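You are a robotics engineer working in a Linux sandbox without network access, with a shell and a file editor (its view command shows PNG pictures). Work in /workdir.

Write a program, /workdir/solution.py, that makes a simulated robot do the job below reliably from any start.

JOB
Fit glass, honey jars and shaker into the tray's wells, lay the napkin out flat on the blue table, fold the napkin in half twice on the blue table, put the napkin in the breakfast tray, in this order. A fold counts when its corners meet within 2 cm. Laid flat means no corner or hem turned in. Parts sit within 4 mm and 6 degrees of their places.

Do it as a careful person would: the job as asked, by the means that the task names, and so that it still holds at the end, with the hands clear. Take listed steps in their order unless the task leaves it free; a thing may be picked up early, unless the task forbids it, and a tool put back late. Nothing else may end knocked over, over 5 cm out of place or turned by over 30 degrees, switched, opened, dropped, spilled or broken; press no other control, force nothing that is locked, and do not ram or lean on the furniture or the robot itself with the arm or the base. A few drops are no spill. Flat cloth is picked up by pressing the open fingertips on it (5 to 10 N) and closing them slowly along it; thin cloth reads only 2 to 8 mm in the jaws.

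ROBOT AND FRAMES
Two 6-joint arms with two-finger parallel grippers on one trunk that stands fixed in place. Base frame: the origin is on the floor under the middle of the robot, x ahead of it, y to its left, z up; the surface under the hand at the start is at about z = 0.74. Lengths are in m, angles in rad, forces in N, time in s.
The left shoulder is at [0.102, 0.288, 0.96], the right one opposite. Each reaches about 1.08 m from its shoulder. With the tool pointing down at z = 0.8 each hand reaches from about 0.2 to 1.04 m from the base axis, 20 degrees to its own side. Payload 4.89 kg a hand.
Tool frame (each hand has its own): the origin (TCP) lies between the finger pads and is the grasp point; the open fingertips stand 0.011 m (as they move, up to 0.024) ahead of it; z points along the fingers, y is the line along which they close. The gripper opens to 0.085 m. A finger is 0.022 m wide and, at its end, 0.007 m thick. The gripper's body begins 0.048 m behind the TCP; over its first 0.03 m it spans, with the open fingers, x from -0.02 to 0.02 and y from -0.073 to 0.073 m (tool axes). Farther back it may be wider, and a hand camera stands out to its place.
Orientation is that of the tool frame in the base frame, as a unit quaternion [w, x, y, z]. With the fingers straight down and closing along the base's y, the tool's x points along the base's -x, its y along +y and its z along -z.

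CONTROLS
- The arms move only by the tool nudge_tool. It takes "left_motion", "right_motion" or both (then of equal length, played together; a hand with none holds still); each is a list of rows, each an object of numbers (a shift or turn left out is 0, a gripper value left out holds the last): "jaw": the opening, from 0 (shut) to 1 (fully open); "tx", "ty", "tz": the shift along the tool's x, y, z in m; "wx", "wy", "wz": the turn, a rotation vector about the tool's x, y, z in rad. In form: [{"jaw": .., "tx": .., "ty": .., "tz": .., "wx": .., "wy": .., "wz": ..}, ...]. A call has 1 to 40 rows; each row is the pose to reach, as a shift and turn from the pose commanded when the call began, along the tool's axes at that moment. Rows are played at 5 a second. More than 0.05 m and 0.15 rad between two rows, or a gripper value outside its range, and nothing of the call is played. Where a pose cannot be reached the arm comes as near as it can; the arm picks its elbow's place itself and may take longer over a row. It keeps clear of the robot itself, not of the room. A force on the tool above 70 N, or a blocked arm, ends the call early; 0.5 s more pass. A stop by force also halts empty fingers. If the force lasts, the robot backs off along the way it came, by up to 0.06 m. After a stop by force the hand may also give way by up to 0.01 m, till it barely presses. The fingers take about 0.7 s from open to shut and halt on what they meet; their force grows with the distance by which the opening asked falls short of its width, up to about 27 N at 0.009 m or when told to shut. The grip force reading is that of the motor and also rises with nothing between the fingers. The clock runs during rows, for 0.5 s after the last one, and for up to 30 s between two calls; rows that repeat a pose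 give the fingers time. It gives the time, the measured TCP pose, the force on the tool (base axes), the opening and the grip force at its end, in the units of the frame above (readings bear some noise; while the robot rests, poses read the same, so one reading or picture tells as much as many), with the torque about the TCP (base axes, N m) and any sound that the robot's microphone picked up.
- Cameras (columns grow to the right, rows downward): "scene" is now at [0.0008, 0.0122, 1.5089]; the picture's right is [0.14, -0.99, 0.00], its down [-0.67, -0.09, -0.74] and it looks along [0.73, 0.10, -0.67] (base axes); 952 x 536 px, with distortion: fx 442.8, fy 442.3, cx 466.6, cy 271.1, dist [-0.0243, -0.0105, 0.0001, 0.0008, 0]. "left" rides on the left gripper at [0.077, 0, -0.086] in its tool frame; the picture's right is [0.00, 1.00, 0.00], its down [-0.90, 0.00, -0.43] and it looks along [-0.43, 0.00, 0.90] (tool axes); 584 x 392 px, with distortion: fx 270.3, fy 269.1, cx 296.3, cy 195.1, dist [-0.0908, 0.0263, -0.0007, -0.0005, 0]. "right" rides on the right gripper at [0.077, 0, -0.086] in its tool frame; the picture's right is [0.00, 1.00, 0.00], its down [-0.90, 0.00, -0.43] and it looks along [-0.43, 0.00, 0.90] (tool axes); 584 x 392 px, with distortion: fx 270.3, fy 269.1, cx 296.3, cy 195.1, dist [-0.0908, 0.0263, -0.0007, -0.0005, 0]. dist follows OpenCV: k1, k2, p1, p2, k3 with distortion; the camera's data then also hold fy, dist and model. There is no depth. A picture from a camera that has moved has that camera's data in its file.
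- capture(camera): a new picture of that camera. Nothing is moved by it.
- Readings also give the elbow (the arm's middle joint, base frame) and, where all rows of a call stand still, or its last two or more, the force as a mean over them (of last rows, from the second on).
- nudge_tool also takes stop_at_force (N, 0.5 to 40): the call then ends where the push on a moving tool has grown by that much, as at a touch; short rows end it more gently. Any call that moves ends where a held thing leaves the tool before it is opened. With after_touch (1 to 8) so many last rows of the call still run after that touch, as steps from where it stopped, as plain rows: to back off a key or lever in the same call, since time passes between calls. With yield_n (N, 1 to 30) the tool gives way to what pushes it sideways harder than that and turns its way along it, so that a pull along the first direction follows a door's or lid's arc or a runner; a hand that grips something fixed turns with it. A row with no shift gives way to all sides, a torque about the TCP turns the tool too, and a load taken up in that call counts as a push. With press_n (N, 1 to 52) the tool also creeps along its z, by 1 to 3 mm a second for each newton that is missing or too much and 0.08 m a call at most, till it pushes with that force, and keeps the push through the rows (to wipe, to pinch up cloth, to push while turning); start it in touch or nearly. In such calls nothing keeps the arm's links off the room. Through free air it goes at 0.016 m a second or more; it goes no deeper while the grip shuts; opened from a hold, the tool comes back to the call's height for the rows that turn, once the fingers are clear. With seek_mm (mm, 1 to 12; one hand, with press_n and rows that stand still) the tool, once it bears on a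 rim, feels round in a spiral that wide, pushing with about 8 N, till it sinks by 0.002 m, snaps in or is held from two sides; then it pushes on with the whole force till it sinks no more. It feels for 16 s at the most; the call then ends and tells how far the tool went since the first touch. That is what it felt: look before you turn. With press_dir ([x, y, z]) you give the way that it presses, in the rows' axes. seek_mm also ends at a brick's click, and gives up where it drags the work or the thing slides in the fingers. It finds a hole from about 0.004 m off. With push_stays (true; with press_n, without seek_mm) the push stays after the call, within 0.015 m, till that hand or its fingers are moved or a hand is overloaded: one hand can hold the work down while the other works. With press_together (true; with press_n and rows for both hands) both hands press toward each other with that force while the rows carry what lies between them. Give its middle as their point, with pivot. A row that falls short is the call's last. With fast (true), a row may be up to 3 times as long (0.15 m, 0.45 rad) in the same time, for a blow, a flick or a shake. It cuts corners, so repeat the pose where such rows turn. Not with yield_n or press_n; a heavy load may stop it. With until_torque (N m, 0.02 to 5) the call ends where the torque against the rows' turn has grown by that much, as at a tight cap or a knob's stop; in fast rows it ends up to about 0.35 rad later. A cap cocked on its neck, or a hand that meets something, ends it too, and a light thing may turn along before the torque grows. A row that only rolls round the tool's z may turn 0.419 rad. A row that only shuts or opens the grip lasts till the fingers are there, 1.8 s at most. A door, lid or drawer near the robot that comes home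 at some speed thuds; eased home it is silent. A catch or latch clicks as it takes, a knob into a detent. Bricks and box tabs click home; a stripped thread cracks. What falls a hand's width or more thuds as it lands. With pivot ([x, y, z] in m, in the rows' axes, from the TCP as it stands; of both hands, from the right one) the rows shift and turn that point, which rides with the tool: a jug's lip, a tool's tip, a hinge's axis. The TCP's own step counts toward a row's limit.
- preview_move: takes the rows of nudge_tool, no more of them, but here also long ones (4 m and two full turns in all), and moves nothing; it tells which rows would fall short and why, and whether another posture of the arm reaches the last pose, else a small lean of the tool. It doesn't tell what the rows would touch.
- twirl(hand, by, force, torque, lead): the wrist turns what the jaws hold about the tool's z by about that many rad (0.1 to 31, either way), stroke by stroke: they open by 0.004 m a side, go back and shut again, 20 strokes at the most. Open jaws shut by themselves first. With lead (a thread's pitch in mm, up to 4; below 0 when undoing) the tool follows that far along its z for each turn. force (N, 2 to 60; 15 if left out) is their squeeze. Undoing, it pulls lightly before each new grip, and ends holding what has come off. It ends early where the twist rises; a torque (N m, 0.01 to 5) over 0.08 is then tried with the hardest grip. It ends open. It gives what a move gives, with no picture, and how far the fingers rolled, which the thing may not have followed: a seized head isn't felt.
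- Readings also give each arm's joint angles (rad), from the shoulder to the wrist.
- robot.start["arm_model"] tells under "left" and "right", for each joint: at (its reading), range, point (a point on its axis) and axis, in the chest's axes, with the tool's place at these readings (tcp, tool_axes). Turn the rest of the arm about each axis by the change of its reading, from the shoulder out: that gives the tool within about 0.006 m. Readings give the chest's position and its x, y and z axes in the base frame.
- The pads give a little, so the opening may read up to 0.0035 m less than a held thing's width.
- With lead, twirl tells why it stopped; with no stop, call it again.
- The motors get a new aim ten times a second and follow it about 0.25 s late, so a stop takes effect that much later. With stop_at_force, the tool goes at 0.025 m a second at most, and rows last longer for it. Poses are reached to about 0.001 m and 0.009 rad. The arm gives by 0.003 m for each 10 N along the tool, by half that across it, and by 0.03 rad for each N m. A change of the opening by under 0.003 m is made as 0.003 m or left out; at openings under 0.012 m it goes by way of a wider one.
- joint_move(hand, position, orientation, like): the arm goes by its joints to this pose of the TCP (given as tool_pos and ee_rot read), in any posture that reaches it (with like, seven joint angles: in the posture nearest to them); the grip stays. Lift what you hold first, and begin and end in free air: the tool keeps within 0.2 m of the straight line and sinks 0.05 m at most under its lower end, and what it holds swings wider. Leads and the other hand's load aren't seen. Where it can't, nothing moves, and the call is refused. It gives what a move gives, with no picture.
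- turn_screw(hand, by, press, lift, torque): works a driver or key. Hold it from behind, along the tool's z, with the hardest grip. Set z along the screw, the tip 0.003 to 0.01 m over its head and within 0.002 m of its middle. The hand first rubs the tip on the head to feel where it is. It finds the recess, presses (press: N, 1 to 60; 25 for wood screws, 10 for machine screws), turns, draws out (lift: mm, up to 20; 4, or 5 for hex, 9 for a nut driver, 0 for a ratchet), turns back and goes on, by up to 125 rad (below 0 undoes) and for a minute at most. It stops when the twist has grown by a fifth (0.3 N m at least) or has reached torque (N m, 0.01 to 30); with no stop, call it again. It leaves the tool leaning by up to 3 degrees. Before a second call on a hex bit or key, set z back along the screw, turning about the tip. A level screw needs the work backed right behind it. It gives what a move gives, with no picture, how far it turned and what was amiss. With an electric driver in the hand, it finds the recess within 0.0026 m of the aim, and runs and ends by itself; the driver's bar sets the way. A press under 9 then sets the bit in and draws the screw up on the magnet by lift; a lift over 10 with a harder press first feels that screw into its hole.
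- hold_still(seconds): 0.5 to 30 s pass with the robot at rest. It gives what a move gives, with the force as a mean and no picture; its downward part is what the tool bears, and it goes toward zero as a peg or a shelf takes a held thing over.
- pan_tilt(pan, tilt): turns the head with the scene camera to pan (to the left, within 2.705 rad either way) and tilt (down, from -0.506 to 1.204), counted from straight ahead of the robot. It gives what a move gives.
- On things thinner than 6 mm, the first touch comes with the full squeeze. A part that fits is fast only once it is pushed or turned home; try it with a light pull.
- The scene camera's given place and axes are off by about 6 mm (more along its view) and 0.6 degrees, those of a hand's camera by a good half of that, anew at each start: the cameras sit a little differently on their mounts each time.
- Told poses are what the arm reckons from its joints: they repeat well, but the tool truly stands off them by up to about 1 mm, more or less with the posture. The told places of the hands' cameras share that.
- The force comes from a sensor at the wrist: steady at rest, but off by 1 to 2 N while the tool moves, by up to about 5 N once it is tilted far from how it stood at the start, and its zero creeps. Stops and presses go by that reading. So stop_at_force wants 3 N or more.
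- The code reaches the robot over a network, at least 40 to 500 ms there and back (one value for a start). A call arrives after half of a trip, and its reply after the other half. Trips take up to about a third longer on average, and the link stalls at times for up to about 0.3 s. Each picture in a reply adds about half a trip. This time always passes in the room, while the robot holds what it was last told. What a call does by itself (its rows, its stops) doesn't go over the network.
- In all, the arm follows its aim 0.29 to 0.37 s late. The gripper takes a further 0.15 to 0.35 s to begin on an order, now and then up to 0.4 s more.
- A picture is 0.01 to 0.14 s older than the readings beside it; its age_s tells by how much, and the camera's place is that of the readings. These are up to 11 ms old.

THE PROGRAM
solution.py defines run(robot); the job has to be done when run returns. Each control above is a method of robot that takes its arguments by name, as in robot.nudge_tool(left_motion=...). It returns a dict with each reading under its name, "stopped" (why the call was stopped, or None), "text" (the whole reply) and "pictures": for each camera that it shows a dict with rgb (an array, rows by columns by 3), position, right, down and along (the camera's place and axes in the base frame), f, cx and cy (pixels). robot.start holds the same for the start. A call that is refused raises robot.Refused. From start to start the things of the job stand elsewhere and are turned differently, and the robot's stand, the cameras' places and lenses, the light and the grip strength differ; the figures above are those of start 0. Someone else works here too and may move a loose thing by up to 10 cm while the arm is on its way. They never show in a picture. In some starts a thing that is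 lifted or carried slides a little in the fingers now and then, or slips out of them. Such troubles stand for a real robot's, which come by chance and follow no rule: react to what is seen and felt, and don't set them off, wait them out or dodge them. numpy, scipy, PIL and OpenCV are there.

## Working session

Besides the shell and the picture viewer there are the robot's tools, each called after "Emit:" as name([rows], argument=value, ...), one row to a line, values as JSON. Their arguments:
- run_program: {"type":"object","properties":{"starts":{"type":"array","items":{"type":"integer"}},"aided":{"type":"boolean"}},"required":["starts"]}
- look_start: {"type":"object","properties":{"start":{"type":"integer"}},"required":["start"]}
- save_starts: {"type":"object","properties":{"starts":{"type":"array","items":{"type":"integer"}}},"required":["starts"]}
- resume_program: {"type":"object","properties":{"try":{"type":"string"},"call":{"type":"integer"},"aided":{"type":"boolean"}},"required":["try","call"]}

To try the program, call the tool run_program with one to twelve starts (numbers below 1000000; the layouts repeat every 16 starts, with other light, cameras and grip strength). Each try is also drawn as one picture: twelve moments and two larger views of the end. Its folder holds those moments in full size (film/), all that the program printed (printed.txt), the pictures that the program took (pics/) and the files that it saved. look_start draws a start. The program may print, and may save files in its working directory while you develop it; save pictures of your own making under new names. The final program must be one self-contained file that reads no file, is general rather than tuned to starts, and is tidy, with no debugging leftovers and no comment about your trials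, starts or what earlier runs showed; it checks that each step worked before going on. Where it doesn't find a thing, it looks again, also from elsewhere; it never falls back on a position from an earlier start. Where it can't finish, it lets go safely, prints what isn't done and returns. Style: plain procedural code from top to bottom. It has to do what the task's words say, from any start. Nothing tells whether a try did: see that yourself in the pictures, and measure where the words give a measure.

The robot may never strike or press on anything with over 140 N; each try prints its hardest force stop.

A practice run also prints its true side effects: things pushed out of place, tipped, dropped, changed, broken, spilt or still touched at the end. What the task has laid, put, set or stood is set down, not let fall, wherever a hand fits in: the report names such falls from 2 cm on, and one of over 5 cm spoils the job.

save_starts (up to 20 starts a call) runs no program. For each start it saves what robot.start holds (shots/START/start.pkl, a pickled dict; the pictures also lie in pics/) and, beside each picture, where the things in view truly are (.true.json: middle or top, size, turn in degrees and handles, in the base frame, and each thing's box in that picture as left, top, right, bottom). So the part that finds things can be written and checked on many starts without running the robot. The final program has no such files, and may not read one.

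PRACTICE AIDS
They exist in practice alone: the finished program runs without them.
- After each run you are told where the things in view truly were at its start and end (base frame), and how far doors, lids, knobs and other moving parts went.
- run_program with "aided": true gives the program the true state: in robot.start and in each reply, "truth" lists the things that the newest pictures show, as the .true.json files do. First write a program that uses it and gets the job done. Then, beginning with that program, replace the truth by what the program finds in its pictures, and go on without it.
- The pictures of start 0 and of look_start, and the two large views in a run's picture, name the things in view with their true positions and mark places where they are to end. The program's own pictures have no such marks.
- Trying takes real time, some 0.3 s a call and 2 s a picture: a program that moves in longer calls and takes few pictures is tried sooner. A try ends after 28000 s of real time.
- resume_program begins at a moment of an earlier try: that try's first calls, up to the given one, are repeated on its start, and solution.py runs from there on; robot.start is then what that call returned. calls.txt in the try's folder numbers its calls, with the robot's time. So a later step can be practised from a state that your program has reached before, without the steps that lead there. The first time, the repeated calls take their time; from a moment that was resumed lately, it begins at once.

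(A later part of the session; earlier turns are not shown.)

Emit:
run_program(starts=[81,86,90,91,92,94,95,96], aided=true)

```text
start 81: the program ran to its end; ended at 290 s after 225 calls; force stops 0; side effects: none; picture: runs/072_start81/film.png
truly, at the start (base frame, m): breakfast tray middle [0.824, 0.42, 0.755], turned -180.0 degrees; juice glass middle [0.888, 0.234, 0.783], turned -92.0 degrees; honey jar middle [0.807, 0.241, 0.77], turned -82.0 degrees; honey jar middle [0.872, 0.114, 0.77], turned -109.0 degrees; salt shaker middle [0.797, 0.173, 0.773], turned -79.0 degrees; napkin middle [0.823, -0.12, 0.759], its own corners [[0.855, -0.084, 0.74], [0.915, -0.179, 0.743], [0.846, -0.227, 0.741], [0.706, -0.003, 0.742]], 25% lying open; blue table top [0.89, 0.1, 0.74], turned 0.0 degrees; breakfast tray top [0.786, 0.42, 0.746], turned -180.0 degrees
truly, at the end (base frame, m): breakfast tray middle [0.824, 0.42, 0.755], turned -180.0 degrees; juice glass middle [0.947, 0.334, 0.789], turned -88.0 degrees; honey jar middle [0.945, 0.402, 0.776], turned -162.0 degrees; honey jar middle [0.944, 0.464, 0.776], turned 18.0 degrees; salt shaker middle [0.944, 0.519, 0.779], turned 70.0 degrees; napkin middle [0.823, -0.12, 0.759], its own corners [[0.855, -0.084, 0.74], [0.915, -0.179, 0.743], [0.846, -0.227, 0.741], [0.706, -0.003, 0.742]], 25% lying open; blue table top [0.89, 0.1, 0.74], turned 0.0 degrees; breakfast tray top [0.786, 0.42, 0.746], turned -180.0 degrees; burner grate middle [0.917, 0.877, 0.965], turned 0.0 degrees; burner cap middle [0.918, 0.878, 0.954], turned 0.0 degrees; burner grate middle [0.684, 0.877, 0.965], turned 0.0 degrees; burner cap middle [0.685, 0.878, 0.954], turned 0.0 degrees
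truly, parts that move: back right burner knob turns from 0 (shut) to 180 (open) degrees: 0 at the start, 0 to 0 on the way, 0 at the end
items 224; items only
The job is done.

start 86: the program ran to its end; ended at 246 s after 203 calls; force stops 0; side effects: none; picture: runs/072_start86/film.png
truly, at the start (base frame, m): breakfast tray middle [0.851, 0.406, 0.755], turned -176.0 degrees; juice glass middle [0.912, 0.211, 0.783], turned -95.0 degrees; honey jar middle [0.79, 0.209, 0.77], turned -72.0 degrees; honey jar middle [0.87, 0.121, 0.77], turned -130.0 degrees; salt shaker middle [0.778, 0.119, 0.773], turned -74.0 degrees; napkin middle [0.823, -0.12, 0.759], its own corners [[0.855, -0.084, 0.74], [0.915, -0.179, 0.743], [0.846, -0.227, 0.741], [0.706, -0.003, 0.742]], 25% lying open; blue table top [0.89, 0.1, 0.74], turned 0.0 degrees; breakfast tray top [0.813, 0.404, 0.746], turned -176.0 degrees
truly, at the end (base frame, m): breakfast tray middle [0.851, 0.406, 0.755], turned -176.0 degrees; juice glass middle [0.979, 0.329, 0.789], turned -88.0 degrees; honey jar middle [0.973, 0.396, 0.776], turned -163.0 degrees; honey jar middle [0.968, 0.457, 0.776], turned -96.0 degrees; salt shaker middle [0.965, 0.512, 0.779], turned 80.0 degrees; napkin middle [0.823, -0.12, 0.759], its own corners [[0.855, -0.084, 0.74], [0.915, -0.179, 0.743], [0.846, -0.227, 0.741], [0.706, -0.003, 0.742]], 25% lying open; blue table top [0.89, 0.1, 0.74], turned 0.0 degrees; breakfast tray top [0.813, 0.404, 0.746], turned -176.0 degrees; burner cap middle [0.918, 0.878, 0.954], turned 0.0 degrees; burner grate middle [0.917, 0.877, 0.965], turned 0.0 degrees
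truly, parts that move: back right burner knob turns from 0 (shut) to 180 (open) degrees: 0 at the start, 0 to 0 on the way, 0 at the end
items 202; items only
The job is done.

start 90: the program ran to its end; ended at 297 s after 217 calls; force stops 0; side effects: none; picture: runs/072_start90/film.png
truly, at the start (base frame, m): breakfast tray middle [0.849, 0.423, 0.755], turned 179.0 degrees; juice glass middle [0.928, 0.219, 0.783], turned -78.0 degrees; honey jar middle [0.786, 0.233, 0.77], turned -89.0 degrees; honey jar middle [0.88, 0.125, 0.77], turned -86.0 degrees; salt shaker middle [0.804, 0.103, 0.773], turned -109.0 degrees; napkin middle [0.823, -0.12, 0.759], its own corners [[0.855, -0.084, 0.74], [0.915, -0.179, 0.743], [0.846, -0.227, 0.741], [0.706, -0.003, 0.742]], 25% lying open; blue table top [0.89, 0.1, 0.74], turned 0.0 degrees; breakfast tray top [0.811, 0.423, 0.746], turned 179.0 degrees
truly, at the end (base frame, m): breakfast tray middle [0.854, 0.428, 0.755], turned 178.0 degrees; juice glass middle [0.972, 0.338, 0.789], turned -80.0 degrees; honey jar middle [0.974, 0.405, 0.776], turned 165.0 degrees; honey jar middle [0.976, 0.464, 0.776], turned 40.0 degrees; salt shaker middle [0.978, 0.521, 0.779], turned 38.0 degrees; napkin middle [0.823, -0.12, 0.759], its own corners [[0.855, -0.084, 0.74], [0.915, -0.179, 0.743], [0.846, -0.227, 0.741], [0.706, -0.003, 0.742]], 25% lying open; blue table top [0.89, 0.1, 0.74], turned 0.0 degrees; burner cap middle [0.918, 0.878, 0.954], turned 0.0 degrees; burner grate middle [0.917, 0.877, 0.965], turned 0.0 degrees
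truly, parts that move: back right burner knob turns from 0 (shut) to 180 (open) degrees: 0 at the start, 0 to 0 on the way, 0 at the end
items 216; items only
The job is done.

start 91: the program ran to its end; ended at 421 s after 266 calls; force stops 0; side effects: none; picture: runs/072_start91/film.png
truly, at the start (base frame, m): breakfast tray middle [0.807, 0.425, 0.755], turned -180.0 degrees; juice glass middle [0.916, 0.215, 0.783], turned -68.0 degrees; honey jar middle [0.751, 0.196, 0.77], turned -76.0 degrees; honey jar middle [0.927, 0.135, 0.77], turned -78.0 degrees; salt shaker middle [0.861, 0.067, 0.773], turned -66.0 degrees; napkin middle [0.823, -0.12, 0.759], its own corners [[0.855, -0.084, 0.74], [0.915, -0.179, 0.743], [0.846, -0.227, 0.741], [0.706, -0.003, 0.742]], 25% lying open; blue table top [0.89, 0.1, 0.74], turned 0.0 degrees; breakfast tray top [0.769, 0.424, 0.746], turned -180.0 degrees
truly, at the end (base frame, m): breakfast tray middle [0.811, 0.429, 0.755], turned 179.0 degrees; juice glass middle [0.931, 0.34, 0.789], turned -68.0 degrees; honey jar middle [0.932, 0.409, 0.776], turned -174.0 degrees; honey jar middle [0.931, 0.471, 0.776], turned 37.0 degrees; salt shaker middle [0.934, 0.523, 0.779], turned -128.0 degrees; napkin middle [0.823, -0.12, 0.759], its own corners [[0.855, -0.084, 0.74], [0.915, -0.179, 0.743], [0.846, -0.227, 0.741], [0.706, -0.003, 0.742]], 25% lying open; blue table top [0.89, 0.1, 0.74], turned 0.0 degrees; breakfast tray top [0.773, 0.43, 0.746], turned 179.0 degrees; burner grate middle [0.684, 0.877, 0.965], turned 0.0 degrees
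truly, parts that move: back right burner knob turns from 0 (shut) to 180 (open) degrees: 0 at the start, 0 to 0 on the way, 0 at the end
items 265; items only
The job is done.

start 92: the program ran to its end; ended at 286 s after 212 calls; force stops 0; side effects: none; picture: runs/072_start92/film.png
truly, at the start (base frame, m): breakfast tray middle [0.855, 0.424, 0.755], turned -179.0 degrees; juice glass middle [0.898, 0.229, 0.783], turned -100.0 degrees; honey jar middle [0.807, 0.215, 0.77], turned -91.0 degrees; honey jar middle [0.904, 0.089, 0.77], turned -142.0 degrees; salt shaker middle [0.784, 0.147, 0.773], turned -65.0 degrees; napkin middle [0.823, -0.12, 0.759], its own corners [[0.855, -0.084, 0.74], [0.915, -0.179, 0.743], [0.846, -0.227, 0.741], [0.706, -0.003, 0.742]], 25% lying open; blue table top [0.89, 0.1, 0.74], turned 0.0 degrees; breakfast tray top [0.817, 0.423, 0.746], turned -179.0 degrees
truly, at the end (base frame, m): breakfast tray middle [0.857, 0.424, 0.755], turned -179.0 degrees; juice glass middle [0.978, 0.339, 0.789], turned -99.0 degrees; honey jar middle [0.978, 0.408, 0.776], turned -165.0 degrees; honey jar middle [0.976, 0.468, 0.776], turned -16.0 degrees; salt shaker middle [0.975, 0.524, 0.779], turned 78.0 degrees; napkin middle [0.823, -0.12, 0.759], its own corners [[0.855, -0.084, 0.74], [0.915, -0.179, 0.743], [0.846, -0.227, 0.741], [0.706, -0.003, 0.742]], 25% lying open; blue table top [0.89, 0.1, 0.74], turned 0.0 degrees; breakfast tray top [0.819, 0.423, 0.746], turned -179.0 degrees; burner cap middle [0.918, 0.878, 0.954], turned 0.0 degrees; burner grate middle [0.917, 0.877, 0.965], turned 0.0 degrees
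truly, parts that move: back right burner knob turns from 0 (shut) to 180 (open) degrees: 0 at the start, 0 to 0 on the way, 0 at the end
items 211; items only
The job is done.

start 94: the program ran to its end; ended at 288 s after 214 calls; force stops 0; side effects: none; picture: runs/072_start94/film.png
truly, at the start (base frame, m): breakfast tray middle [0.861, 0.432, 0.755], turned 180.0 degrees; juice glass middle [0.914, 0.222, 0.783], turned -99.0 degrees; honey jar middle [0.805, 0.25, 0.77], turned -79.0 degrees; honey jar middle [0.881, 0.122, 0.77], turned -98.0 degrees; salt shaker middle [0.814, 0.178, 0.773], turned -62.0 degrees; napkin middle [0.823, -0.12, 0.759], its own corners [[0.855, -0.084, 0.74], [0.915, -0.179, 0.743], [0.846, -0.227, 0.741], [0.706, -0.003, 0.742]], 25% lying open; blue table top [0.89, 0.1, 0.74], turned 0.0 degrees; breakfast tray top [0.823, 0.432, 0.746], turned 180.0 degrees
truly, at the end (base frame, m): breakfast tray middle [0.865, 0.436, 0.755], turned 179.0 degrees; juice glass middle [0.983, 0.346, 0.789], turned -100.0 degrees; honey jar middle [0.986, 0.414, 0.776], turned -172.0 degrees; honey jar middle [0.986, 0.476, 0.776], turned 22.0 degrees; salt shaker middle [0.988, 0.528, 0.779], turned 65.0 degrees; napkin middle [0.823, -0.12, 0.759], its own corners [[0.855, -0.084, 0.74], [0.915, -0.179, 0.743], [0.846, -0.227, 0.741], [0.706, -0.003, 0.742]], 25% lying open; blue table top [0.89, 0.1, 0.74], turned 0.0 degrees; breakfast tray top [0.827, 0.436, 0.746], turned 179.0 degrees; burner grate middle [0.684, 0.877, 0.965], turned 0.0 degrees
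truly, parts that move: back right burner knob turns from 0 (shut) to 180 (open) degrees: 0 at the start, 0 to 0 on the way, 0 at the end
items 213; items only
The job is done.

start 95: the program ran to its end; ended at 283 s after 206 calls; force stops 0; side effects: none; picture: runs/072_start95/film.png
truly, at the start (base frame, m): breakfast tray middle [0.835, 0.431, 0.755], turned 179.0 degrees; juice glass middle [0.932, 0.21, 0.783], turned -94.0 degrees; honey jar middle [0.818, 0.206, 0.77], turned -85.0 degrees; honey jar middle [0.895, 0.095, 0.77], turned -102.0 degrees; salt shaker middle [0.829, 0.111, 0.773], turned -97.0 degrees; napkin middle [0.823, -0.12, 0.759], its own corners [[0.855, -0.084, 0.74], [0.915, -0.179, 0.743], [0.846, -0.227, 0.741], [0.706, -0.003, 0.742]], 25% lying open; blue table top [0.89, 0.1, 0.74], turned 0.0 degrees; breakfast tray top [0.797, 0.432, 0.746], turned 179.0 degrees; back right burner knob middle [0.522, 0.836, 0.869], turned to 0.0 degrees (shut 0.0, open 180.0)
truly, at the end (base frame, m): breakfast tray middle [0.835, 0.431, 0.755], turned 179.0 degrees; juice glass middle [0.956, 0.343, 0.789], turned -94.0 degrees; honey jar middle [0.955, 0.411, 0.776], turned 172.0 degrees; honey jar middle [0.957, 0.472, 0.776], turned 18.0 degrees; salt shaker middle [0.956, 0.527, 0.779], turned 57.0 degrees; napkin middle [0.823, -0.12, 0.759], its own corners [[0.855, -0.084, 0.74], [0.915, -0.179, 0.743], [0.846, -0.227, 0.741], [0.706, -0.003, 0.742]], 25% lying open; blue table top [0.89, 0.1, 0.74], turned 0.0 degrees; breakfast tray top [0.797, 0.432, 0.746], turned 179.0 degrees; burner grate middle [0.917, 0.877, 0.965], turned 0.0 degrees; burner cap middle [0.918, 0.878, 0.954], turned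 0.0 degrees; burner grate middle [0.684, 0.877, 0.965], turned 0.0 degrees; burner cap middle [0.685, 0.878, 0.954], turned 0.0 degrees
truly, parts that move: back right burner knob turns from 0 (shut) to 180 (open) degrees: 0 at the start, 0 to 0 on the way, 0 at the end
items 205; items only
The job is done.

start 96: the program ran to its end; ended at 290 s after 213 calls; force stops 0; side effects: none; picture: runs/072_start96/film.png
truly, at the start (base frame, m): breakfast tray middle [0.878, 0.423, 0.755], turned -180.0 degrees; juice glass middle [0.939, 0.218, 0.783], turned -108.0 degrees; honey jar middle [0.807, 0.239, 0.77], turned -107.0 degrees; honey jar middle [0.906, 0.116, 0.77], turned -121.0 degrees; salt shaker middle [0.81, 0.12, 0.773], turned -73.0 degrees; napkin middle [0.823, -0.12, 0.759], its own corners [[0.855, -0.084, 0.74], [0.915, -0.179, 0.743], [0.846, -0.227, 0.741], [0.706, -0.003, 0.742]], 25% lying open; blue table top [0.89, 0.1, 0.74], turned 0.0 degrees; breakfast tray top [0.84, 0.423, 0.746], turned -180.0 degrees
truly, at the end (base frame, m): breakfast tray middle [0.878, 0.431, 0.755], turned 180.0 degrees; juice glass middle [1.0, 0.344, 0.789], turned -113.0 degrees; honey jar middle [0.999, 0.413, 0.776], turned 156.0 degrees; honey jar middle [0.999, 0.474, 0.776], turned 170.0 degrees; salt shaker middle [0.999, 0.529, 0.779], turned -61.0 degrees; napkin middle [0.823, -0.12, 0.759], its own corners [[0.855, -0.084, 0.74], [0.915, -0.179, 0.743], [0.846, -0.227, 0.741], [0.706, -0.003, 0.742]], 25% lying open; blue table top [0.89, 0.1, 0.74], turned 0.0 degrees; breakfast tray top [0.84, 0.431, 0.746], turned 180.0 degrees; burner grate middle [0.684, 0.877, 0.965], turned 0.0 degrees
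truly, parts that move: back right burner knob turns from 0 (shut) to 180 (open) degrees: 0 at the start, 0 to 0 on the way, 0 at the end
items 212; items only
The job is done.
```

```bash
cd /workdir && python3 dev/final.py && grep -n "dbg\|W.response\|W.calls\|W.cloth" solution.py; rm -rf src_bak_072; cp -r src src_bak_072; cp solution.py dev/final_candidate2.txt
```

```text
unused []
undefined []
W odd {}
1489 lines; longest 132 over 130: 1
```

Emit:
run_program(starts=[200013,300014,400015,500000,600001,710002,820003,930004,140005,240006,340007,440008])

```text
start 200013: the program ran to its end; ended at 364 s after 225 calls; force stops 0; side effects: none; picture: runs/073_start200013/film.png
truly, at the start (base frame, m): breakfast tray middle [0.82, 0.413, 0.755], turned -176.0 degrees; juice glass middle [0.926, 0.216, 0.783], turned -89.0 degrees; honey jar middle [0.819, 0.229, 0.77], turned -86.0 degrees; honey jar middle [0.906, 0.118, 0.77], turned -108.0 degrees; salt shaker middle [0.758, 0.17, 0.773], turned -61.0 degrees; napkin middle [0.823, -0.12, 0.759], its own corners [[0.855, -0.084, 0.74], [0.915, -0.179, 0.743], [0.846, -0.227, 0.741], [0.706, -0.003, 0.742]], 25% lying open; blue table top [0.89, 0.1, 0.74], turned 0.0 degrees; breakfast tray top [0.782, 0.41, 0.746], turned -176.0 degrees; burner grate middle [0.684, 0.877, 0.965], turned 0.0 degrees
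truly, at the end (base frame, m): breakfast tray middle [0.911, 0.439, 0.755], turned -179.0 degrees; juice glass middle [1.035, 0.356, 0.789], turned -83.0 degrees; honey jar middle [1.033, 0.424, 0.776], turned -74.0 degrees; honey jar middle [1.031, 0.484, 0.776], turned -90.0 degrees; salt shaker middle [1.03, 0.54, 0.779], turned -33.0 degrees; napkin middle [0.868, 0.438, 0.748], its own corners [[0.78, 0.347, 0.747], [0.779, 0.35, 0.75], [0.779, 0.346, 0.749], [0.778, 0.347, 0.748]], 27% lying open; blue table top [0.89, 0.1, 0.74], turned 0.0 degrees; breakfast tray top [0.873, 0.438, 0.746], turned -179.0 degrees
truly, parts that move: back right burner knob turns from 0 (shut) to 180 (open) degrees: 0 at the start, 0 to 0 on the way, 0 at the end
The job is done.

start 300014: the program ran to its end; ended at 385 s after 226 calls; force stops 0; side effects: none; picture: runs/073_start300014/film.png
truly, at the start (base frame, m): breakfast tray middle [0.861, 0.432, 0.755], turned 180.0 degrees; juice glass middle [0.914, 0.222, 0.783], turned -99.0 degrees; honey jar middle [0.805, 0.25, 0.77], turned -79.0 degrees; honey jar middle [0.881, 0.122, 0.77], turned -98.0 degrees; salt shaker middle [0.814, 0.178, 0.773], turned -62.0 degrees; napkin middle [0.823, -0.12, 0.759], its own corners [[0.855, -0.084, 0.74], [0.915, -0.179, 0.743], [0.846, -0.227, 0.741], [0.706, -0.003, 0.742]], 25% lying open; blue table top [0.89, 0.1, 0.74], turned 0.0 degrees; breakfast tray top [0.823, 0.432, 0.746], turned 180.0 degrees
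truly, at the end (base frame, m): breakfast tray middle [0.864, 0.437, 0.755], turned 179.0 degrees; juice glass middle [0.985, 0.349, 0.789], turned -95.0 degrees; honey jar middle [0.984, 0.416, 0.776], turned -114.0 degrees; honey jar middle [0.985, 0.478, 0.776], turned -22.0 degrees; salt shaker middle [0.986, 0.533, 0.779], turned 7.0 degrees; napkin middle [0.821, 0.436, 0.748], its own corners [[0.723, 0.356, 0.747], [0.724, 0.356, 0.749], [0.724, 0.349, 0.748], [0.722, 0.355, 0.748]], 26% lying open; blue table top [0.89, 0.1, 0.74], turned 0.0 degrees; breakfast tray top [0.826, 0.437, 0.746], turned 179.0 degrees
truly, parts that move: back right burner knob turns from 0 (shut) to 180 (open) degrees: 0 at the start, 0 to 0 on the way, 0 at the end
The job is done.

start 400015: the program ran to its end; ended at 434 s after 218 calls; force stops 0; side effects: none; picture: runs/073_start400015/film.png
truly, at the start (base frame, m): breakfast tray middle [0.835, 0.431, 0.755], turned 179.0 degrees; juice glass middle [0.932, 0.21, 0.783], turned -94.0 degrees; honey jar middle [0.818, 0.206, 0.77], turned -85.0 degrees; honey jar middle [0.895, 0.095, 0.77], turned -102.0 degrees; salt shaker middle [0.829, 0.111, 0.773], turned -97.0 degrees; napkin middle [0.823, -0.12, 0.759], its own corners [[0.855, -0.084, 0.74], [0.915, -0.179, 0.743], [0.846, -0.227, 0.741], [0.706, -0.003, 0.742]], 25% lying open; blue table top [0.89, 0.1, 0.74], turned 0.0 degrees; breakfast tray top [0.797, 0.432, 0.746], turned 179.0 degrees
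truly, at the end (base frame, m): breakfast tray middle [0.835, 0.431, 0.755], turned 179.0 degrees; juice glass middle [0.955, 0.345, 0.789], turned -89.0 degrees; honey jar middle [0.956, 0.412, 0.776], turned -130.0 degrees; honey jar middle [0.956, 0.472, 0.776], turned -25.0 degrees; salt shaker middle [0.957, 0.528, 0.779], turned -6.0 degrees; napkin middle [0.795, 0.437, 0.748], its own corners [[0.704, 0.35, 0.747], [0.704, 0.349, 0.749], [0.705, 0.343, 0.748], [0.703, 0.35, 0.748]], 25% lying open; blue table top [0.89, 0.1, 0.74], turned 0.0 degrees; breakfast tray top [0.797, 0.432, 0.746], turned 179.0 degrees
truly, parts that move: back right burner knob turns from 0 (shut) to 180 (open) degrees: 0 at the start, 0 to 0 on the way, 0 at the end
The job is done.

start 500000: the program ran to its end; ended at 412 s after 238 calls; force stops 0; side effects: none; picture: runs/073_start500000/film.png
truly, at the start (base frame, m): breakfast tray middle [0.878, 0.423, 0.755], turned -180.0 degrees; juice glass middle [0.939, 0.218, 0.783], turned -108.0 degrees; honey jar middle [0.807, 0.239, 0.77], turned -107.0 degrees; honey jar middle [0.906, 0.116, 0.77], turned -121.0 degrees; salt shaker middle [0.81, 0.12, 0.773], turned -73.0 degrees; napkin middle [0.823, -0.12, 0.759], its own corners [[0.855, -0.084, 0.74], [0.915, -0.179, 0.743], [0.846, -0.227, 0.741], [0.706, -0.003, 0.742]], 25% lying open; blue table top [0.89, 0.1, 0.74], turned 0.0 degrees; breakfast tray top [0.84, 0.423, 0.746], turned -180.0 degrees; burner grate middle [0.684, 0.877, 0.965], turned 0.0 degrees
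truly, at the end (base frame, m): breakfast tray middle [0.878, 0.423, 0.755], turned -180.0 degrees; juice glass middle [1.0, 0.336, 0.789], turned -103.0 degrees; honey jar middle [0.999, 0.404, 0.776], turned -153.0 degrees; honey jar middle [0.998, 0.464, 0.776], turned -76.0 degrees; salt shaker middle [0.999, 0.52, 0.779], turned -56.0 degrees; napkin middle [0.837, 0.425, 0.748], its own corners [[0.747, 0.336, 0.747], [0.746, 0.338, 0.749], [0.749, 0.331, 0.748], [0.748, 0.335, 0.747]], 25% lying open; blue table top [0.89, 0.1, 0.74], turned 0.0 degrees; breakfast tray top [0.84, 0.423, 0.746], turned -180.0 degrees
truly, parts that move: back right burner knob turns from 0 (shut) to 180 (open) degrees: 0 at the start, 0 to 0 on the way, 0 at the end
The job is done.

start 600001: the program ran to its end; ended at 392 s after 234 calls; force stops 0; side effects: none; picture: runs/073_start600001/film.png
truly, at the start (base frame, m): breakfast tray middle [0.824, 0.42, 0.755], turned -180.0 degrees; juice glass middle [0.888, 0.234, 0.783], turned -92.0 degrees; honey jar middle [0.807, 0.241, 0.77], turned -82.0 degrees; honey jar middle [0.872, 0.114, 0.77], turned -109.0 degrees; salt shaker middle [0.797, 0.173, 0.773], turned -79.0 degrees; napkin middle [0.823, -0.12, 0.759], its own corners [[0.855, -0.084, 0.74], [0.915, -0.179, 0.743], [0.846, -0.227, 0.741], [0.706, -0.003, 0.742]], 25% lying open; blue table top [0.89, 0.1, 0.74], turned 0.0 degrees; breakfast tray top [0.786, 0.42, 0.746], turned -180.0 degrees
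truly, at the end (base frame, m): breakfast tray middle [0.824, 0.42, 0.755], turned -180.0 degrees; juice glass middle [0.946, 0.334, 0.789], turned -87.0 degrees; honey jar middle [0.945, 0.402, 0.776], turned -105.0 degrees; honey jar middle [0.944, 0.463, 0.776], turned -143.0 degrees; salt shaker middle [0.945, 0.519, 0.779], turned 7.0 degrees; napkin middle [0.783, 0.418, 0.748], its own corners [[0.695, 0.326, 0.747], [0.701, 0.327, 0.752], [0.699, 0.326, 0.749], [0.694, 0.325, 0.748]], 26% lying open; blue table top [0.89, 0.1, 0.74], turned 0.0 degrees; breakfast tray top [0.786, 0.42, 0.746], turned -180.0 degrees
truly, parts that move: back right burner knob turns from 0 (shut) to 180 (open) degrees: 0 at the start, 0 to 0 on the way, 0 at the end
The job is done.

start 710002: the program ran to its end; ended at 339 s after 220 calls; force stops 0; side effects: none; picture: runs/073_start710002/film.png
truly, at the start (base frame, m): breakfast tray middle [0.929, 0.425, 0.755], turned -178.0 degrees; juice glass middle [0.927, 0.227, 0.783], turned -107.0 degrees; honey jar middle [0.836, 0.25, 0.77], turned -87.0 degrees; honey jar middle [0.882, 0.143, 0.77], turned -139.0 degrees; salt shaker middle [0.767, 0.15, 0.773], turned -91.0 degrees; napkin middle [0.823, -0.12, 0.759], its own corners [[0.855, -0.084, 0.74], [0.915, -0.179, 0.743], [0.846, -0.227, 0.741], [0.706, -0.003, 0.742]], 25% lying open; blue table top [0.89, 0.1, 0.74], turned 0.0 degrees; breakfast tray top [0.891, 0.424, 0.746], turned -178.0 degrees
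truly, at the end (base frame, m): breakfast tray middle [0.929, 0.425, 0.755], turned -178.0 degrees; juice glass middle [1.053, 0.344, 0.789], turned -102.0 degrees; honey jar middle [1.049, 0.411, 0.776], turned -98.0 degrees; honey jar middle [1.048, 0.472, 0.776], turned -150.0 degrees; salt shaker middle [1.047, 0.527, 0.779], turned -68.0 degrees; napkin middle [0.883, 0.43, 0.749], its own corners [[0.792, 0.344, 0.747], [0.794, 0.341, 0.749], [0.793, 0.336, 0.748], [0.793, 0.343, 0.747]], 26% lying open; blue table top [0.89, 0.1, 0.74], turned 0.0 degrees; breakfast tray top [0.891, 0.424, 0.746], turned -178.0 degrees
truly, parts that move: back right burner knob turns from 0 (shut) to 180 (open) degrees: 0 at the start, 0 to 0 on the way, 0 at the end
The job is done.

start 820003: the program ran to its end; ended at 379 s after 217 calls; force stops 0; side effects: none; picture: runs/073_start820003/film.png
truly, at the start (base frame, m): breakfast tray middle [0.87, 0.425, 0.755], turned 179.0 degrees; juice glass middle [0.891, 0.237, 0.783], turned -89.0 degrees; honey jar middle [0.82, 0.222, 0.77], turned -90.0 degrees; honey jar middle [0.905, 0.093, 0.77], turned -81.0 degrees; salt shaker middle [0.785, 0.137, 0.773], turned -116.0 degrees; napkin middle [0.823, -0.12, 0.759], its own corners [[0.855, -0.084, 0.74], [0.915, -0.179, 0.743], [0.846, -0.227, 0.741], [0.706, -0.003, 0.742]], 25% lying open; blue table top [0.89, 0.1, 0.74], turned 0.0 degrees; breakfast tray top [0.832, 0.425, 0.746], turned 179.0 degrees; burner grate middle [0.684, 0.877, 0.965], turned 0.0 degrees
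truly, at the end (base frame, m): breakfast tray middle [0.87, 0.425, 0.755], turned 179.0 degrees; juice glass middle [0.99, 0.336, 0.789], turned -83.0 degrees; honey jar middle [0.99, 0.402, 0.776], turned -136.0 degrees; honey jar middle [0.991, 0.466, 0.776], turned -6.0 degrees; salt shaker middle [0.993, 0.521, 0.779], turned -41.0 degrees; napkin middle [0.828, 0.425, 0.748], its own corners [[0.735, 0.338, 0.747], [0.737, 0.337, 0.749], [0.736, 0.334, 0.748], [0.737, 0.337, 0.747]], 26% lying open; blue table top [0.89, 0.1, 0.74], turned 0.0 degrees; breakfast tray top [0.832, 0.425, 0.746], turned 179.0 degrees
truly, parts that move: back right burner knob turns from 0 (shut) to 180 (open) degrees: 0 at the start, 0 to 0 on the way, 0 at the end
The job is done.

start 930004: the program ran to its end; ended at 349 s after 216 calls; force stops 0; side effects: none; picture: runs/073_start930004/film.png
truly, at the start (base frame, m): breakfast tray middle [0.84, 0.429, 0.755], turned -178.0 degrees; juice glass middle [0.951, 0.233, 0.783], turned -87.0 degrees; honey jar middle [0.777, 0.243, 0.77], turned -84.0 degrees; honey jar middle [0.871, 0.222, 0.77], turned -117.0 degrees; salt shaker middle [0.913, 0.113, 0.773], turned -59.0 degrees; napkin middle [0.823, -0.12, 0.759], its own corners [[0.855, -0.084, 0.74], [0.915, -0.179, 0.743], [0.846, -0.227, 0.741], [0.706, -0.003, 0.742]], 25% lying open; blue table top [0.89, 0.1, 0.74], turned 0.0 degrees; breakfast tray top [0.802, 0.427, 0.746], turned -178.0 degrees
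truly, at the end (base frame, m): breakfast tray middle [0.84, 0.429, 0.755], turned -178.0 degrees; juice glass middle [0.964, 0.347, 0.789], turned -81.0 degrees; honey jar middle [0.961, 0.414, 0.776], turned -124.0 degrees; honey jar middle [0.96, 0.475, 0.776], turned -42.0 degrees; salt shaker middle [0.957, 0.531, 0.779], turned 33.0 degrees; napkin middle [0.797, 0.428, 0.748], its own corners [[0.715, 0.334, 0.747], [0.71, 0.336, 0.75], [0.71, 0.332, 0.748], [0.712, 0.334, 0.747]], 26% lying open; blue table top [0.89, 0.1, 0.74], turned 0.0 degrees; breakfast tray top [0.802, 0.427, 0.746], turned -178.0 degrees
truly, parts that move: back right burner knob turns from 0 (shut) to 180 (open) degrees: 0 at the start, 0 to 0 on the way, 0 at the end
The job is done.

start 140005: the program ran to its end; ended at 342 s after 218 calls; force stops 0; side effects: none; picture: runs/073_start140005/film.png
truly, at the start (base frame, m): breakfast tray middle [0.819, 0.4, 0.755], turned -180.0 degrees; juice glass middle [0.889, 0.223, 0.783], turned -87.0 degrees; honey jar middle [0.788, 0.22, 0.77], turned -112.0 degrees; honey jar middle [0.849, 0.094, 0.77], turned -98.0 degrees; salt shaker middle [0.916, 0.119, 0.773], turned -112.0 degrees; napkin middle [0.823, -0.12, 0.759], its own corners [[0.855, -0.084, 0.74], [0.915, -0.179, 0.743], [0.846, -0.227, 0.741], [0.706, -0.003, 0.742]], 25% lying open; blue table top [0.89, 0.1, 0.74], turned 0.0 degrees; breakfast tray top [0.781, 0.4, 0.746], turned -180.0 degrees
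truly, at the end (base frame, m): breakfast tray middle [0.819, 0.4, 0.755], turned -180.0 degrees; juice glass middle [0.941, 0.315, 0.789], turned -81.0 degrees; honey jar middle [0.94, 0.383, 0.776], turned -140.0 degrees; honey jar middle [0.94, 0.443, 0.776], turned -127.0 degrees; salt shaker middle [0.94, 0.498, 0.779], turned -20.0 degrees; napkin middle [0.777, 0.405, 0.748], its own corners [[0.685, 0.318, 0.747], [0.686, 0.317, 0.749], [0.688, 0.313, 0.748], [0.685, 0.318, 0.748]], 26% lying open; blue table top [0.89, 0.1, 0.74], turned 0.0 degrees; breakfast tray top [0.781, 0.4, 0.746], turned -180.0 degrees
truly, parts that move: back right burner knob turns from 0 (shut) to 180 (open) degrees: 0 at the start, 0 to 0 on the way, 0 at the end
The job is done.

start 240006: the program ran to its end; ended at 391 s after 234 calls; force stops 0; side effects: none; picture: runs/073_start240006/film.png
truly, at the start (base frame, m): breakfast tray middle [0.851, 0.406, 0.755], turned -176.0 degrees; juice glass middle [0.912, 0.211, 0.783], turned -95.0 degrees; honey jar middle [0.79, 0.209, 0.77], turned -72.0 degrees; honey jar middle [0.87, 0.121, 0.77], turned -130.0 degrees; salt shaker middle [0.778, 0.119, 0.773], turned -74.0 degrees; napkin middle [0.823, -0.12, 0.759], its own corners [[0.855, -0.084, 0.74], [0.915, -0.179, 0.743], [0.846, -0.227, 0.741], [0.706, -0.003, 0.742]], 25% lying open; blue table top [0.89, 0.1, 0.74], turned 0.0 degrees; breakfast tray top [0.813, 0.404, 0.746], turned -176.0 degrees
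truly, at the end (base frame, m): breakfast tray middle [0.765, 0.431, 0.755], turned -175.0 degrees; juice glass middle [0.894, 0.356, 0.789], turned -89.0 degrees; honey jar middle [0.887, 0.424, 0.776], turned -112.0 degrees; honey jar middle [0.881, 0.484, 0.776], turned -154.0 degrees; salt shaker middle [0.877, 0.54, 0.779], turned 24.0 degrees; napkin middle [0.721, 0.426, 0.748], its own corners [[0.637, 0.329, 0.747], [0.638, 0.332, 0.75], [0.639, 0.328, 0.748], [0.641, 0.329, 0.747]], 26% lying open; blue table top [0.89, 0.1, 0.74], turned 0.0 degrees; breakfast tray top [0.727, 0.428, 0.746], turned -175.0 degrees
truly, parts that move: back right burner knob turns from 0 (shut) to 180 (open) degrees: 0 at the start, 0 to 0 on the way, 0 at the end; front right burner knob turns from 0 (shut) to 180 (open) degrees: 0 at the start, 0 to 0 on the way, 0 at the end
The job is done.

start 340007: the program ran to its end; ended at 386 s after 231 calls; force stops 0; side effects: none; picture: runs/073_start340007/film.png
truly, at the start (base frame, m): breakfast tray middle [0.826, 0.418, 0.755], turned 177.0 degrees; juice glass middle [0.902, 0.219, 0.783], turned -95.0 degrees; honey jar middle [0.783, 0.238, 0.77], turned -75.0 degrees; honey jar middle [0.894, 0.091, 0.77], turned -116.0 degrees; salt shaker middle [0.773, 0.12, 0.773], turned -110.0 degrees; napkin middle [0.823, -0.12, 0.759], its own corners [[0.855, -0.084, 0.74], [0.915, -0.179, 0.743], [0.846, -0.227, 0.741], [0.706, -0.003, 0.742]], 25% lying open; blue table top [0.89, 0.1, 0.74], turned 0.0 degrees; breakfast tray top [0.788, 0.419, 0.746], turned 177.0 degrees; burner grate middle [0.684, 0.877, 0.965], turned 0.0 degrees
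truly, at the end (base frame, m): breakfast tray middle [0.827, 0.425, 0.755], turned 177.0 degrees; juice glass middle [0.944, 0.332, 0.789], turned -89.0 degrees; honey jar middle [0.947, 0.401, 0.776], turned -109.0 degrees; honey jar middle [0.95, 0.46, 0.776], turned -150.0 degrees; salt shaker middle [0.953, 0.517, 0.779], turned -24.0 degrees; napkin middle [0.783, 0.433, 0.748], its own corners [[0.691, 0.348, 0.747], [0.686, 0.352, 0.749], [0.688, 0.346, 0.748], [0.689, 0.349, 0.747]], 26% lying open; blue table top [0.89, 0.1, 0.74], turned 0.0 degrees; breakfast tray top [0.789, 0.427, 0.746], turned 177.0 degrees
truly, parts that move: back right burner knob turns from 0 (shut) to 180 (open) degrees: 0 at the start, 0 to 0 on the way, 0 at the end
The job is done.

start 440008: the program ran to its end; ended at 470 s after 231 calls; force stops 0; side effects: none; picture: runs/073_start440008/film.png
truly, at the start (base frame, m): breakfast tray middle [0.808, 0.419, 0.755], turned 178.0 degrees; juice glass middle [0.947, 0.23, 0.783], turned -97.0 degrees; honey jar middle [0.844, 0.241, 0.77], turned -93.0 degrees; honey jar middle [0.903, 0.112, 0.77], turned -89.0 degrees; salt shaker middle [0.794, 0.163, 0.773], turned -108.0 degrees; napkin middle [0.823, -0.12, 0.759], its own corners [[0.855, -0.084, 0.74], [0.915, -0.179, 0.743], [0.846, -0.227, 0.741], [0.706, -0.003, 0.742]], 25% lying open; blue table top [0.89, 0.1, 0.74], turned 0.0 degrees; breakfast tray top [0.77, 0.42, 0.746], turned 178.0 degrees
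truly, at the end (base frame, m): breakfast tray middle [0.809, 0.419, 0.755], turned 178.0 degrees; juice glass middle [0.928, 0.328, 0.789], turned -92.0 degrees; honey jar middle [0.928, 0.396, 0.776], turned -110.0 degrees; honey jar middle [0.93, 0.457, 0.776], turned -13.0 degrees; salt shaker middle [0.931, 0.514, 0.779], turned -28.0 degrees; napkin middle [0.764, 0.419, 0.748], its own corners [[0.665, 0.339, 0.747], [0.668, 0.339, 0.749], [0.668, 0.334, 0.748], [0.667, 0.336, 0.747]], 26% lying open; blue table top [0.89, 0.1, 0.74], turned 0.0 degrees; breakfast tray top [0.771, 0.42, 0.746], turned 178.0 degrees
truly, parts that move: back right burner knob turns from 0 (shut) to 180 (open) degrees: 0 at the start, 0 to 0 on the way, 0 at the end
The job is done.
```

```bash
cd /workdir && ls runs/073_start200013 runs/073_start200013/film | head -40; cat dev/gap.py | head -30; awk 'length>130' solution.py; grep -il "thud\|left the tool\|slid\|slip" runs/073_*/calls.txt runs/073_*/printed.txt; head -5 runs/073_start200013/calls.txt
```

```text
runs/073_start200013:
calls.txt
film
film.png
pics
printed.txt
solution.py

runs/073_start200013/film:
00_0s.png
01_11s.png
02_22s.png
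03_43s.png
04_67s.png
05_88s.png
06_113s.png
07_149s.png
08_203s.png
09_260s.png
10_323s.png
11_364s.png
import sys,glob,re,numpy as np
np.set_printoptions(linewidth=200,suppress=True,precision=1)
A={}
for d in sorted(sum((glob.glob(f'/workdir/runs/{a}*') for a in sys.argv[1:]),[])):
    L=[l for l in open(d+'/dev.txt') if ' PIC ' in l and 'corners' in l]
    get=lambda l: np.array(eval(l[l.index('corners')+8:].split(';')[0]))*1000
    f=[get(l) for l in L if 'look_at_napkin<fold<' in l][-2:]
    e=[get(l) for l in L if 'look_at_napkin<bring_to_edge<fold' in l][-1:]
    e2=[get(l) for l in L if 'look_at_napkin<bring_to_edge<put_in' in l][-1:]
    t=[get(l) for l in L if 'look_at_napkin<put_in_tray' in l][-1:]
    if len(f)<2 or not t: continue
    order=np.argsort(t[0][:,2]+1e-3*f[1][:,2])
    # layers by history: after fold 1, left pair and right pair; the one that had been near is on top
    flat=[get(l) for l in L if 'look_at_napkin<lay_flat' in l][-1]
    near=flat[:,0]<flat[:,0].mean(); left=flat[:,1]>flat[:,1].mean()
    idx=lambda n,l: int(np.flatnonzero((near==n)&(left==l))[0])
    FR,NR,NL,FL=idx(False,False),idx(True,False),idx(True,True),idx(False,True)
    row=[]
    row+=list((f[0][NR]-f[0][FR])[:2])+list((f[0][NL]-f[0][FL])[:2])
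    for c in (f[1],e2[0]):
        row+=[v for k in (NR,NL,FL) for v in (c[k]-c[FR])[:2]]
    c=t[0]; row+=[v for k in (NR,NL,FL) for v in ((c[k]-c[FR])[:2]@np.array([[0,1],[-1,0]]))]
    mx=lambda c: np.linalg.norm(c[:,None,:2]-c[:,:2],axis=2).max()
    row+=[mx(f[1]),mx(c)]
    A[d[-11:]]=row
M=np.array(list(A.values()))
print('cols: f1 NR-FR, NL-FL | f2 NR NL FL (-FR) | at edge | tray (table axes) | max f2, tray')
for k,r in A.items(): print(k[:3],k[-2:],' '.join('%3d'%x+(' |' if i in (3,9,15,21) else '') for i,x in enumerate(np.round(r))))
for n,r in (('mean  ',M.mean(0)),('sd    ',M.std(0))): print(n,' '.join('%3.0f'%x+(' |' if i in (3,9,15,21) else '') for i,x in enumerate(r)))
            room_there, there = best_heading(above(well_place(well), held_at + TRAY_FLOOR), lean, 2 * radius + 0.005, things, side)
1 2.6 s nudge_tool
2 2.6 s capture
3 2.8 s capture
4 5.0 s capture
5 5.2 s capture
```

View /workdir/runs/073_start240006/film.png

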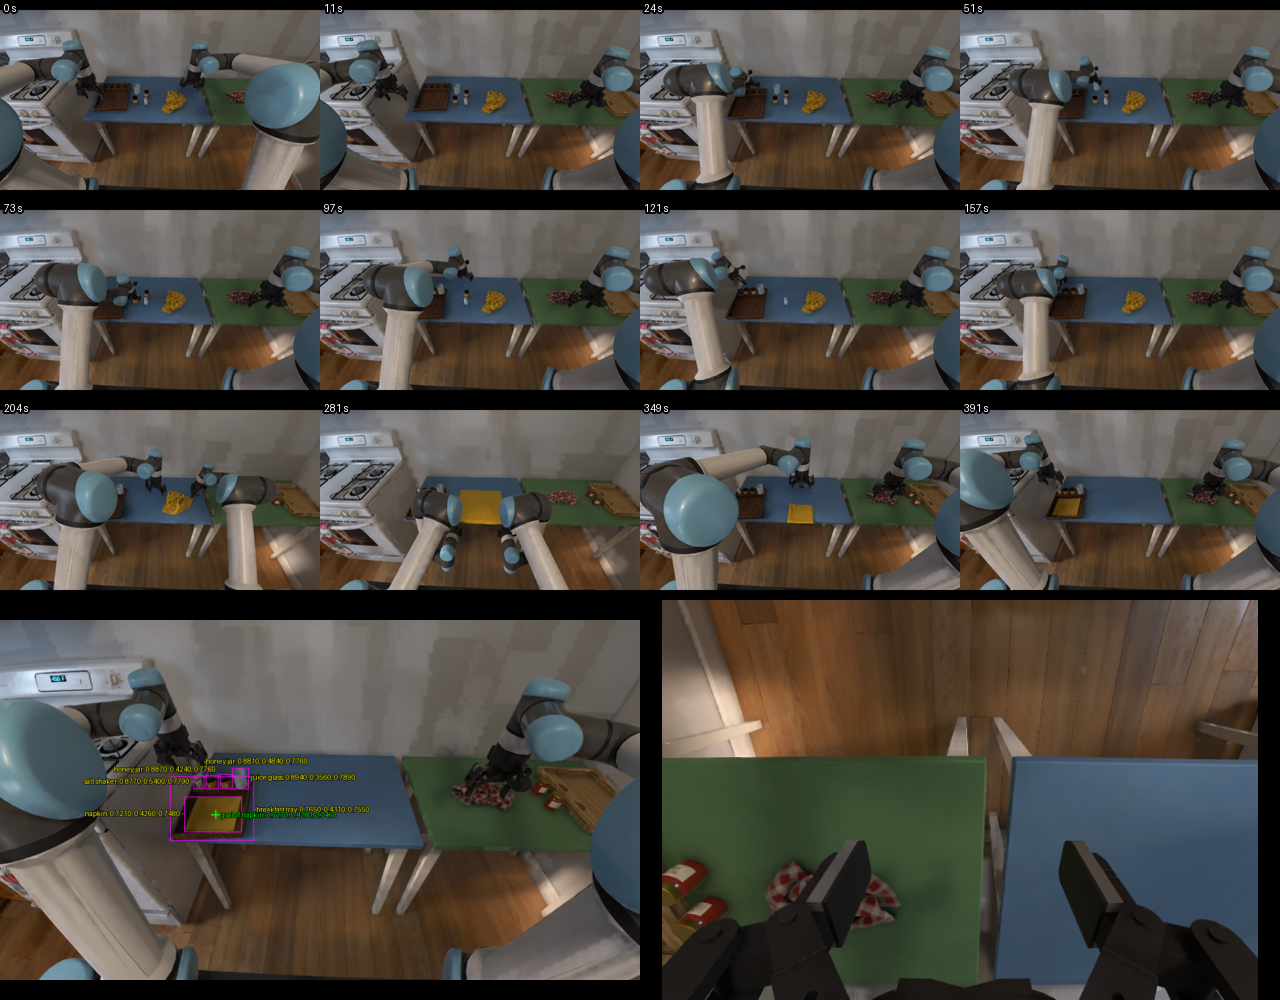

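```bash
cd /workdir && cat > dev/meas73.py <<'E'
import numpy as np
D={
200013:((.911,.439,-179),[(1.035,.356),(1.033,.424),(1.031,.484),(1.03,.54)],[(.78,.347),(.779,.35),(.779,.346),(.778,.347)]),
300014:((.864,.437,179),[(.985,.349),(.984,.416),(.985,.478),(.986,.533)],[(.723,.356),(.724,.356),(.724,.349),(.722,.355)]),
400015:((.835,.431,179),[(.955,.345),(.956,.412),(.956,.472),(.957,.528)],[(.704,.35),(.704,.349),(.705,.343),(.703,.35)]),
500000:((.878,.423,-180),[(1.0,.336),(.999,.404),(.998,.464),(.999,.52)],[(.747,.336),(.746,.338),(.749,.331),(.748,.335)]),
600001:((.824,.42,-180),[(.946,.334),(.945,.402),(.944,.463),(.945,.519)],[(.695,.326),(.701,.327),(.699,.326),(.694,.325)]),
710002:((.929,.425,-178),[(1.053,.344),(1.049,.411),(1.048,.472),(1.047,.527)],[(.792,.344),(.794,.341),(.793,.336),(.793,.343)]),
820003:((.87,.425,179),[(.99,.336),(.99,.402),(.991,.466),(.993,.521)],[(.735,.338),(.737,.337),(.736,.334),(.737,.337)]),
930004:((.84,.429,-178),[(.964,.347),(.961,.414),(.96,.475),(.957,.531)],[(.715,.334),(.71,.336),(.71,.332),(.712,.334)]),
140005:((.819,.4,-180),[(.941,.315),(.94,.383),(.94,.443),(.94,.498)],[(.685,.318),(.686,.317),(.688,.313),(.685,.318)]),
240006:((.765,.431,-175),[(.894,.356),(.887,.424),(.881,.484),(.877,.54)],[(.637,.329),(.638,.332),(.639,.328),(.641,.329)]),
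340007:((.827,.425,177),[(.944,.332),(.947,.401),(.95,.46),(.953,.517)],[(.691,.348),(.686,.352),(.688,.346),(.689,.349)]),
440008:((.809,.419,178),[(.928,.328),(.928,.396),(.93,.457),(.931,.514)],[(.665,.339),(.668,.339),(.668,.334),(.667,.336)])}
Wl=np.array([(0.12,a) for a in(-.0862,-.0191,.042,.097)])
for s,(t,it,c) in D.items():
    a=np.radians(t[2]+180);R=np.array([[np.cos(a),-np.sin(a)],[np.sin(a),np.cos(a)]])
    off=np.linalg.norm((np.array(it)-t[:2])@R-Wl,axis=1)*1000; c=np.array(c)
    print(s,'well offsets mm',off.round(1),'corner gap mm',round(np.linalg.norm(c[:,None]-c,axis=2).max()*1000))
E
python3 dev/meas73.py
python3 - <<'E'
import sys,glob,cv2,numpy as np
ims=[]
for d in sorted(glob.glob('/workdir/runs/073_*')):
    p=sorted(glob.glob(d+'/pics/*left*.png'))[-1]
    im=cv2.imread(p); im=np.clip(im.astype(float)*235/np.percentile(im,99.7),0,255).astype(np.uint8)
    cv2.putText(im,d[-6:],(4,22),0,0.7,(60,60,255),2); ims.append(cv2.resize(im,None,fx=.8,fy=.8,interpolation=cv2.INTER_AREA))
cv2.imwrite('/workdir/v/a.png',np.vstack([np.hstack(ims[k:k+4]) for k in (0,4,8)]))
E
```

```text
200013 well offsets mm [2.7 2.6 1.2 2. ] corner gap mm 4
300014 well offsets mm [2.5 0.4 1.1 1.2] corner gap mm 7
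400015 well offsets mm [2.7 2.6 1.1 2.1] corner gap mm 7
500000 well offsets mm [2.2 1.  1.  1. ] corner gap mm 8
600001 well offsets mm [2.  1.5 1.  2.2] corner gap mm 7
710002 well offsets mm [1.4 1.1 1.  1.7] corner gap mm 8
820003 well offsets mm [1.7 1.8 1.1 1.7] corner gap mm 4
930004 well offsets mm [1.1 0.4 1.5 1. ] corner gap mm 5
140005 well offsets mm [2.3 2.3 1.4 1.4] corner gap mm 6
240006 well offsets mm [2.  1.8 0.7 2.1] corner gap mm 4
340007 well offsets mm [1.8 1.8 1.2 1.8] corner gap mm 6
440008 well offsets mm [2.2 0.4 0.4 2.6] corner gap mm 6
```

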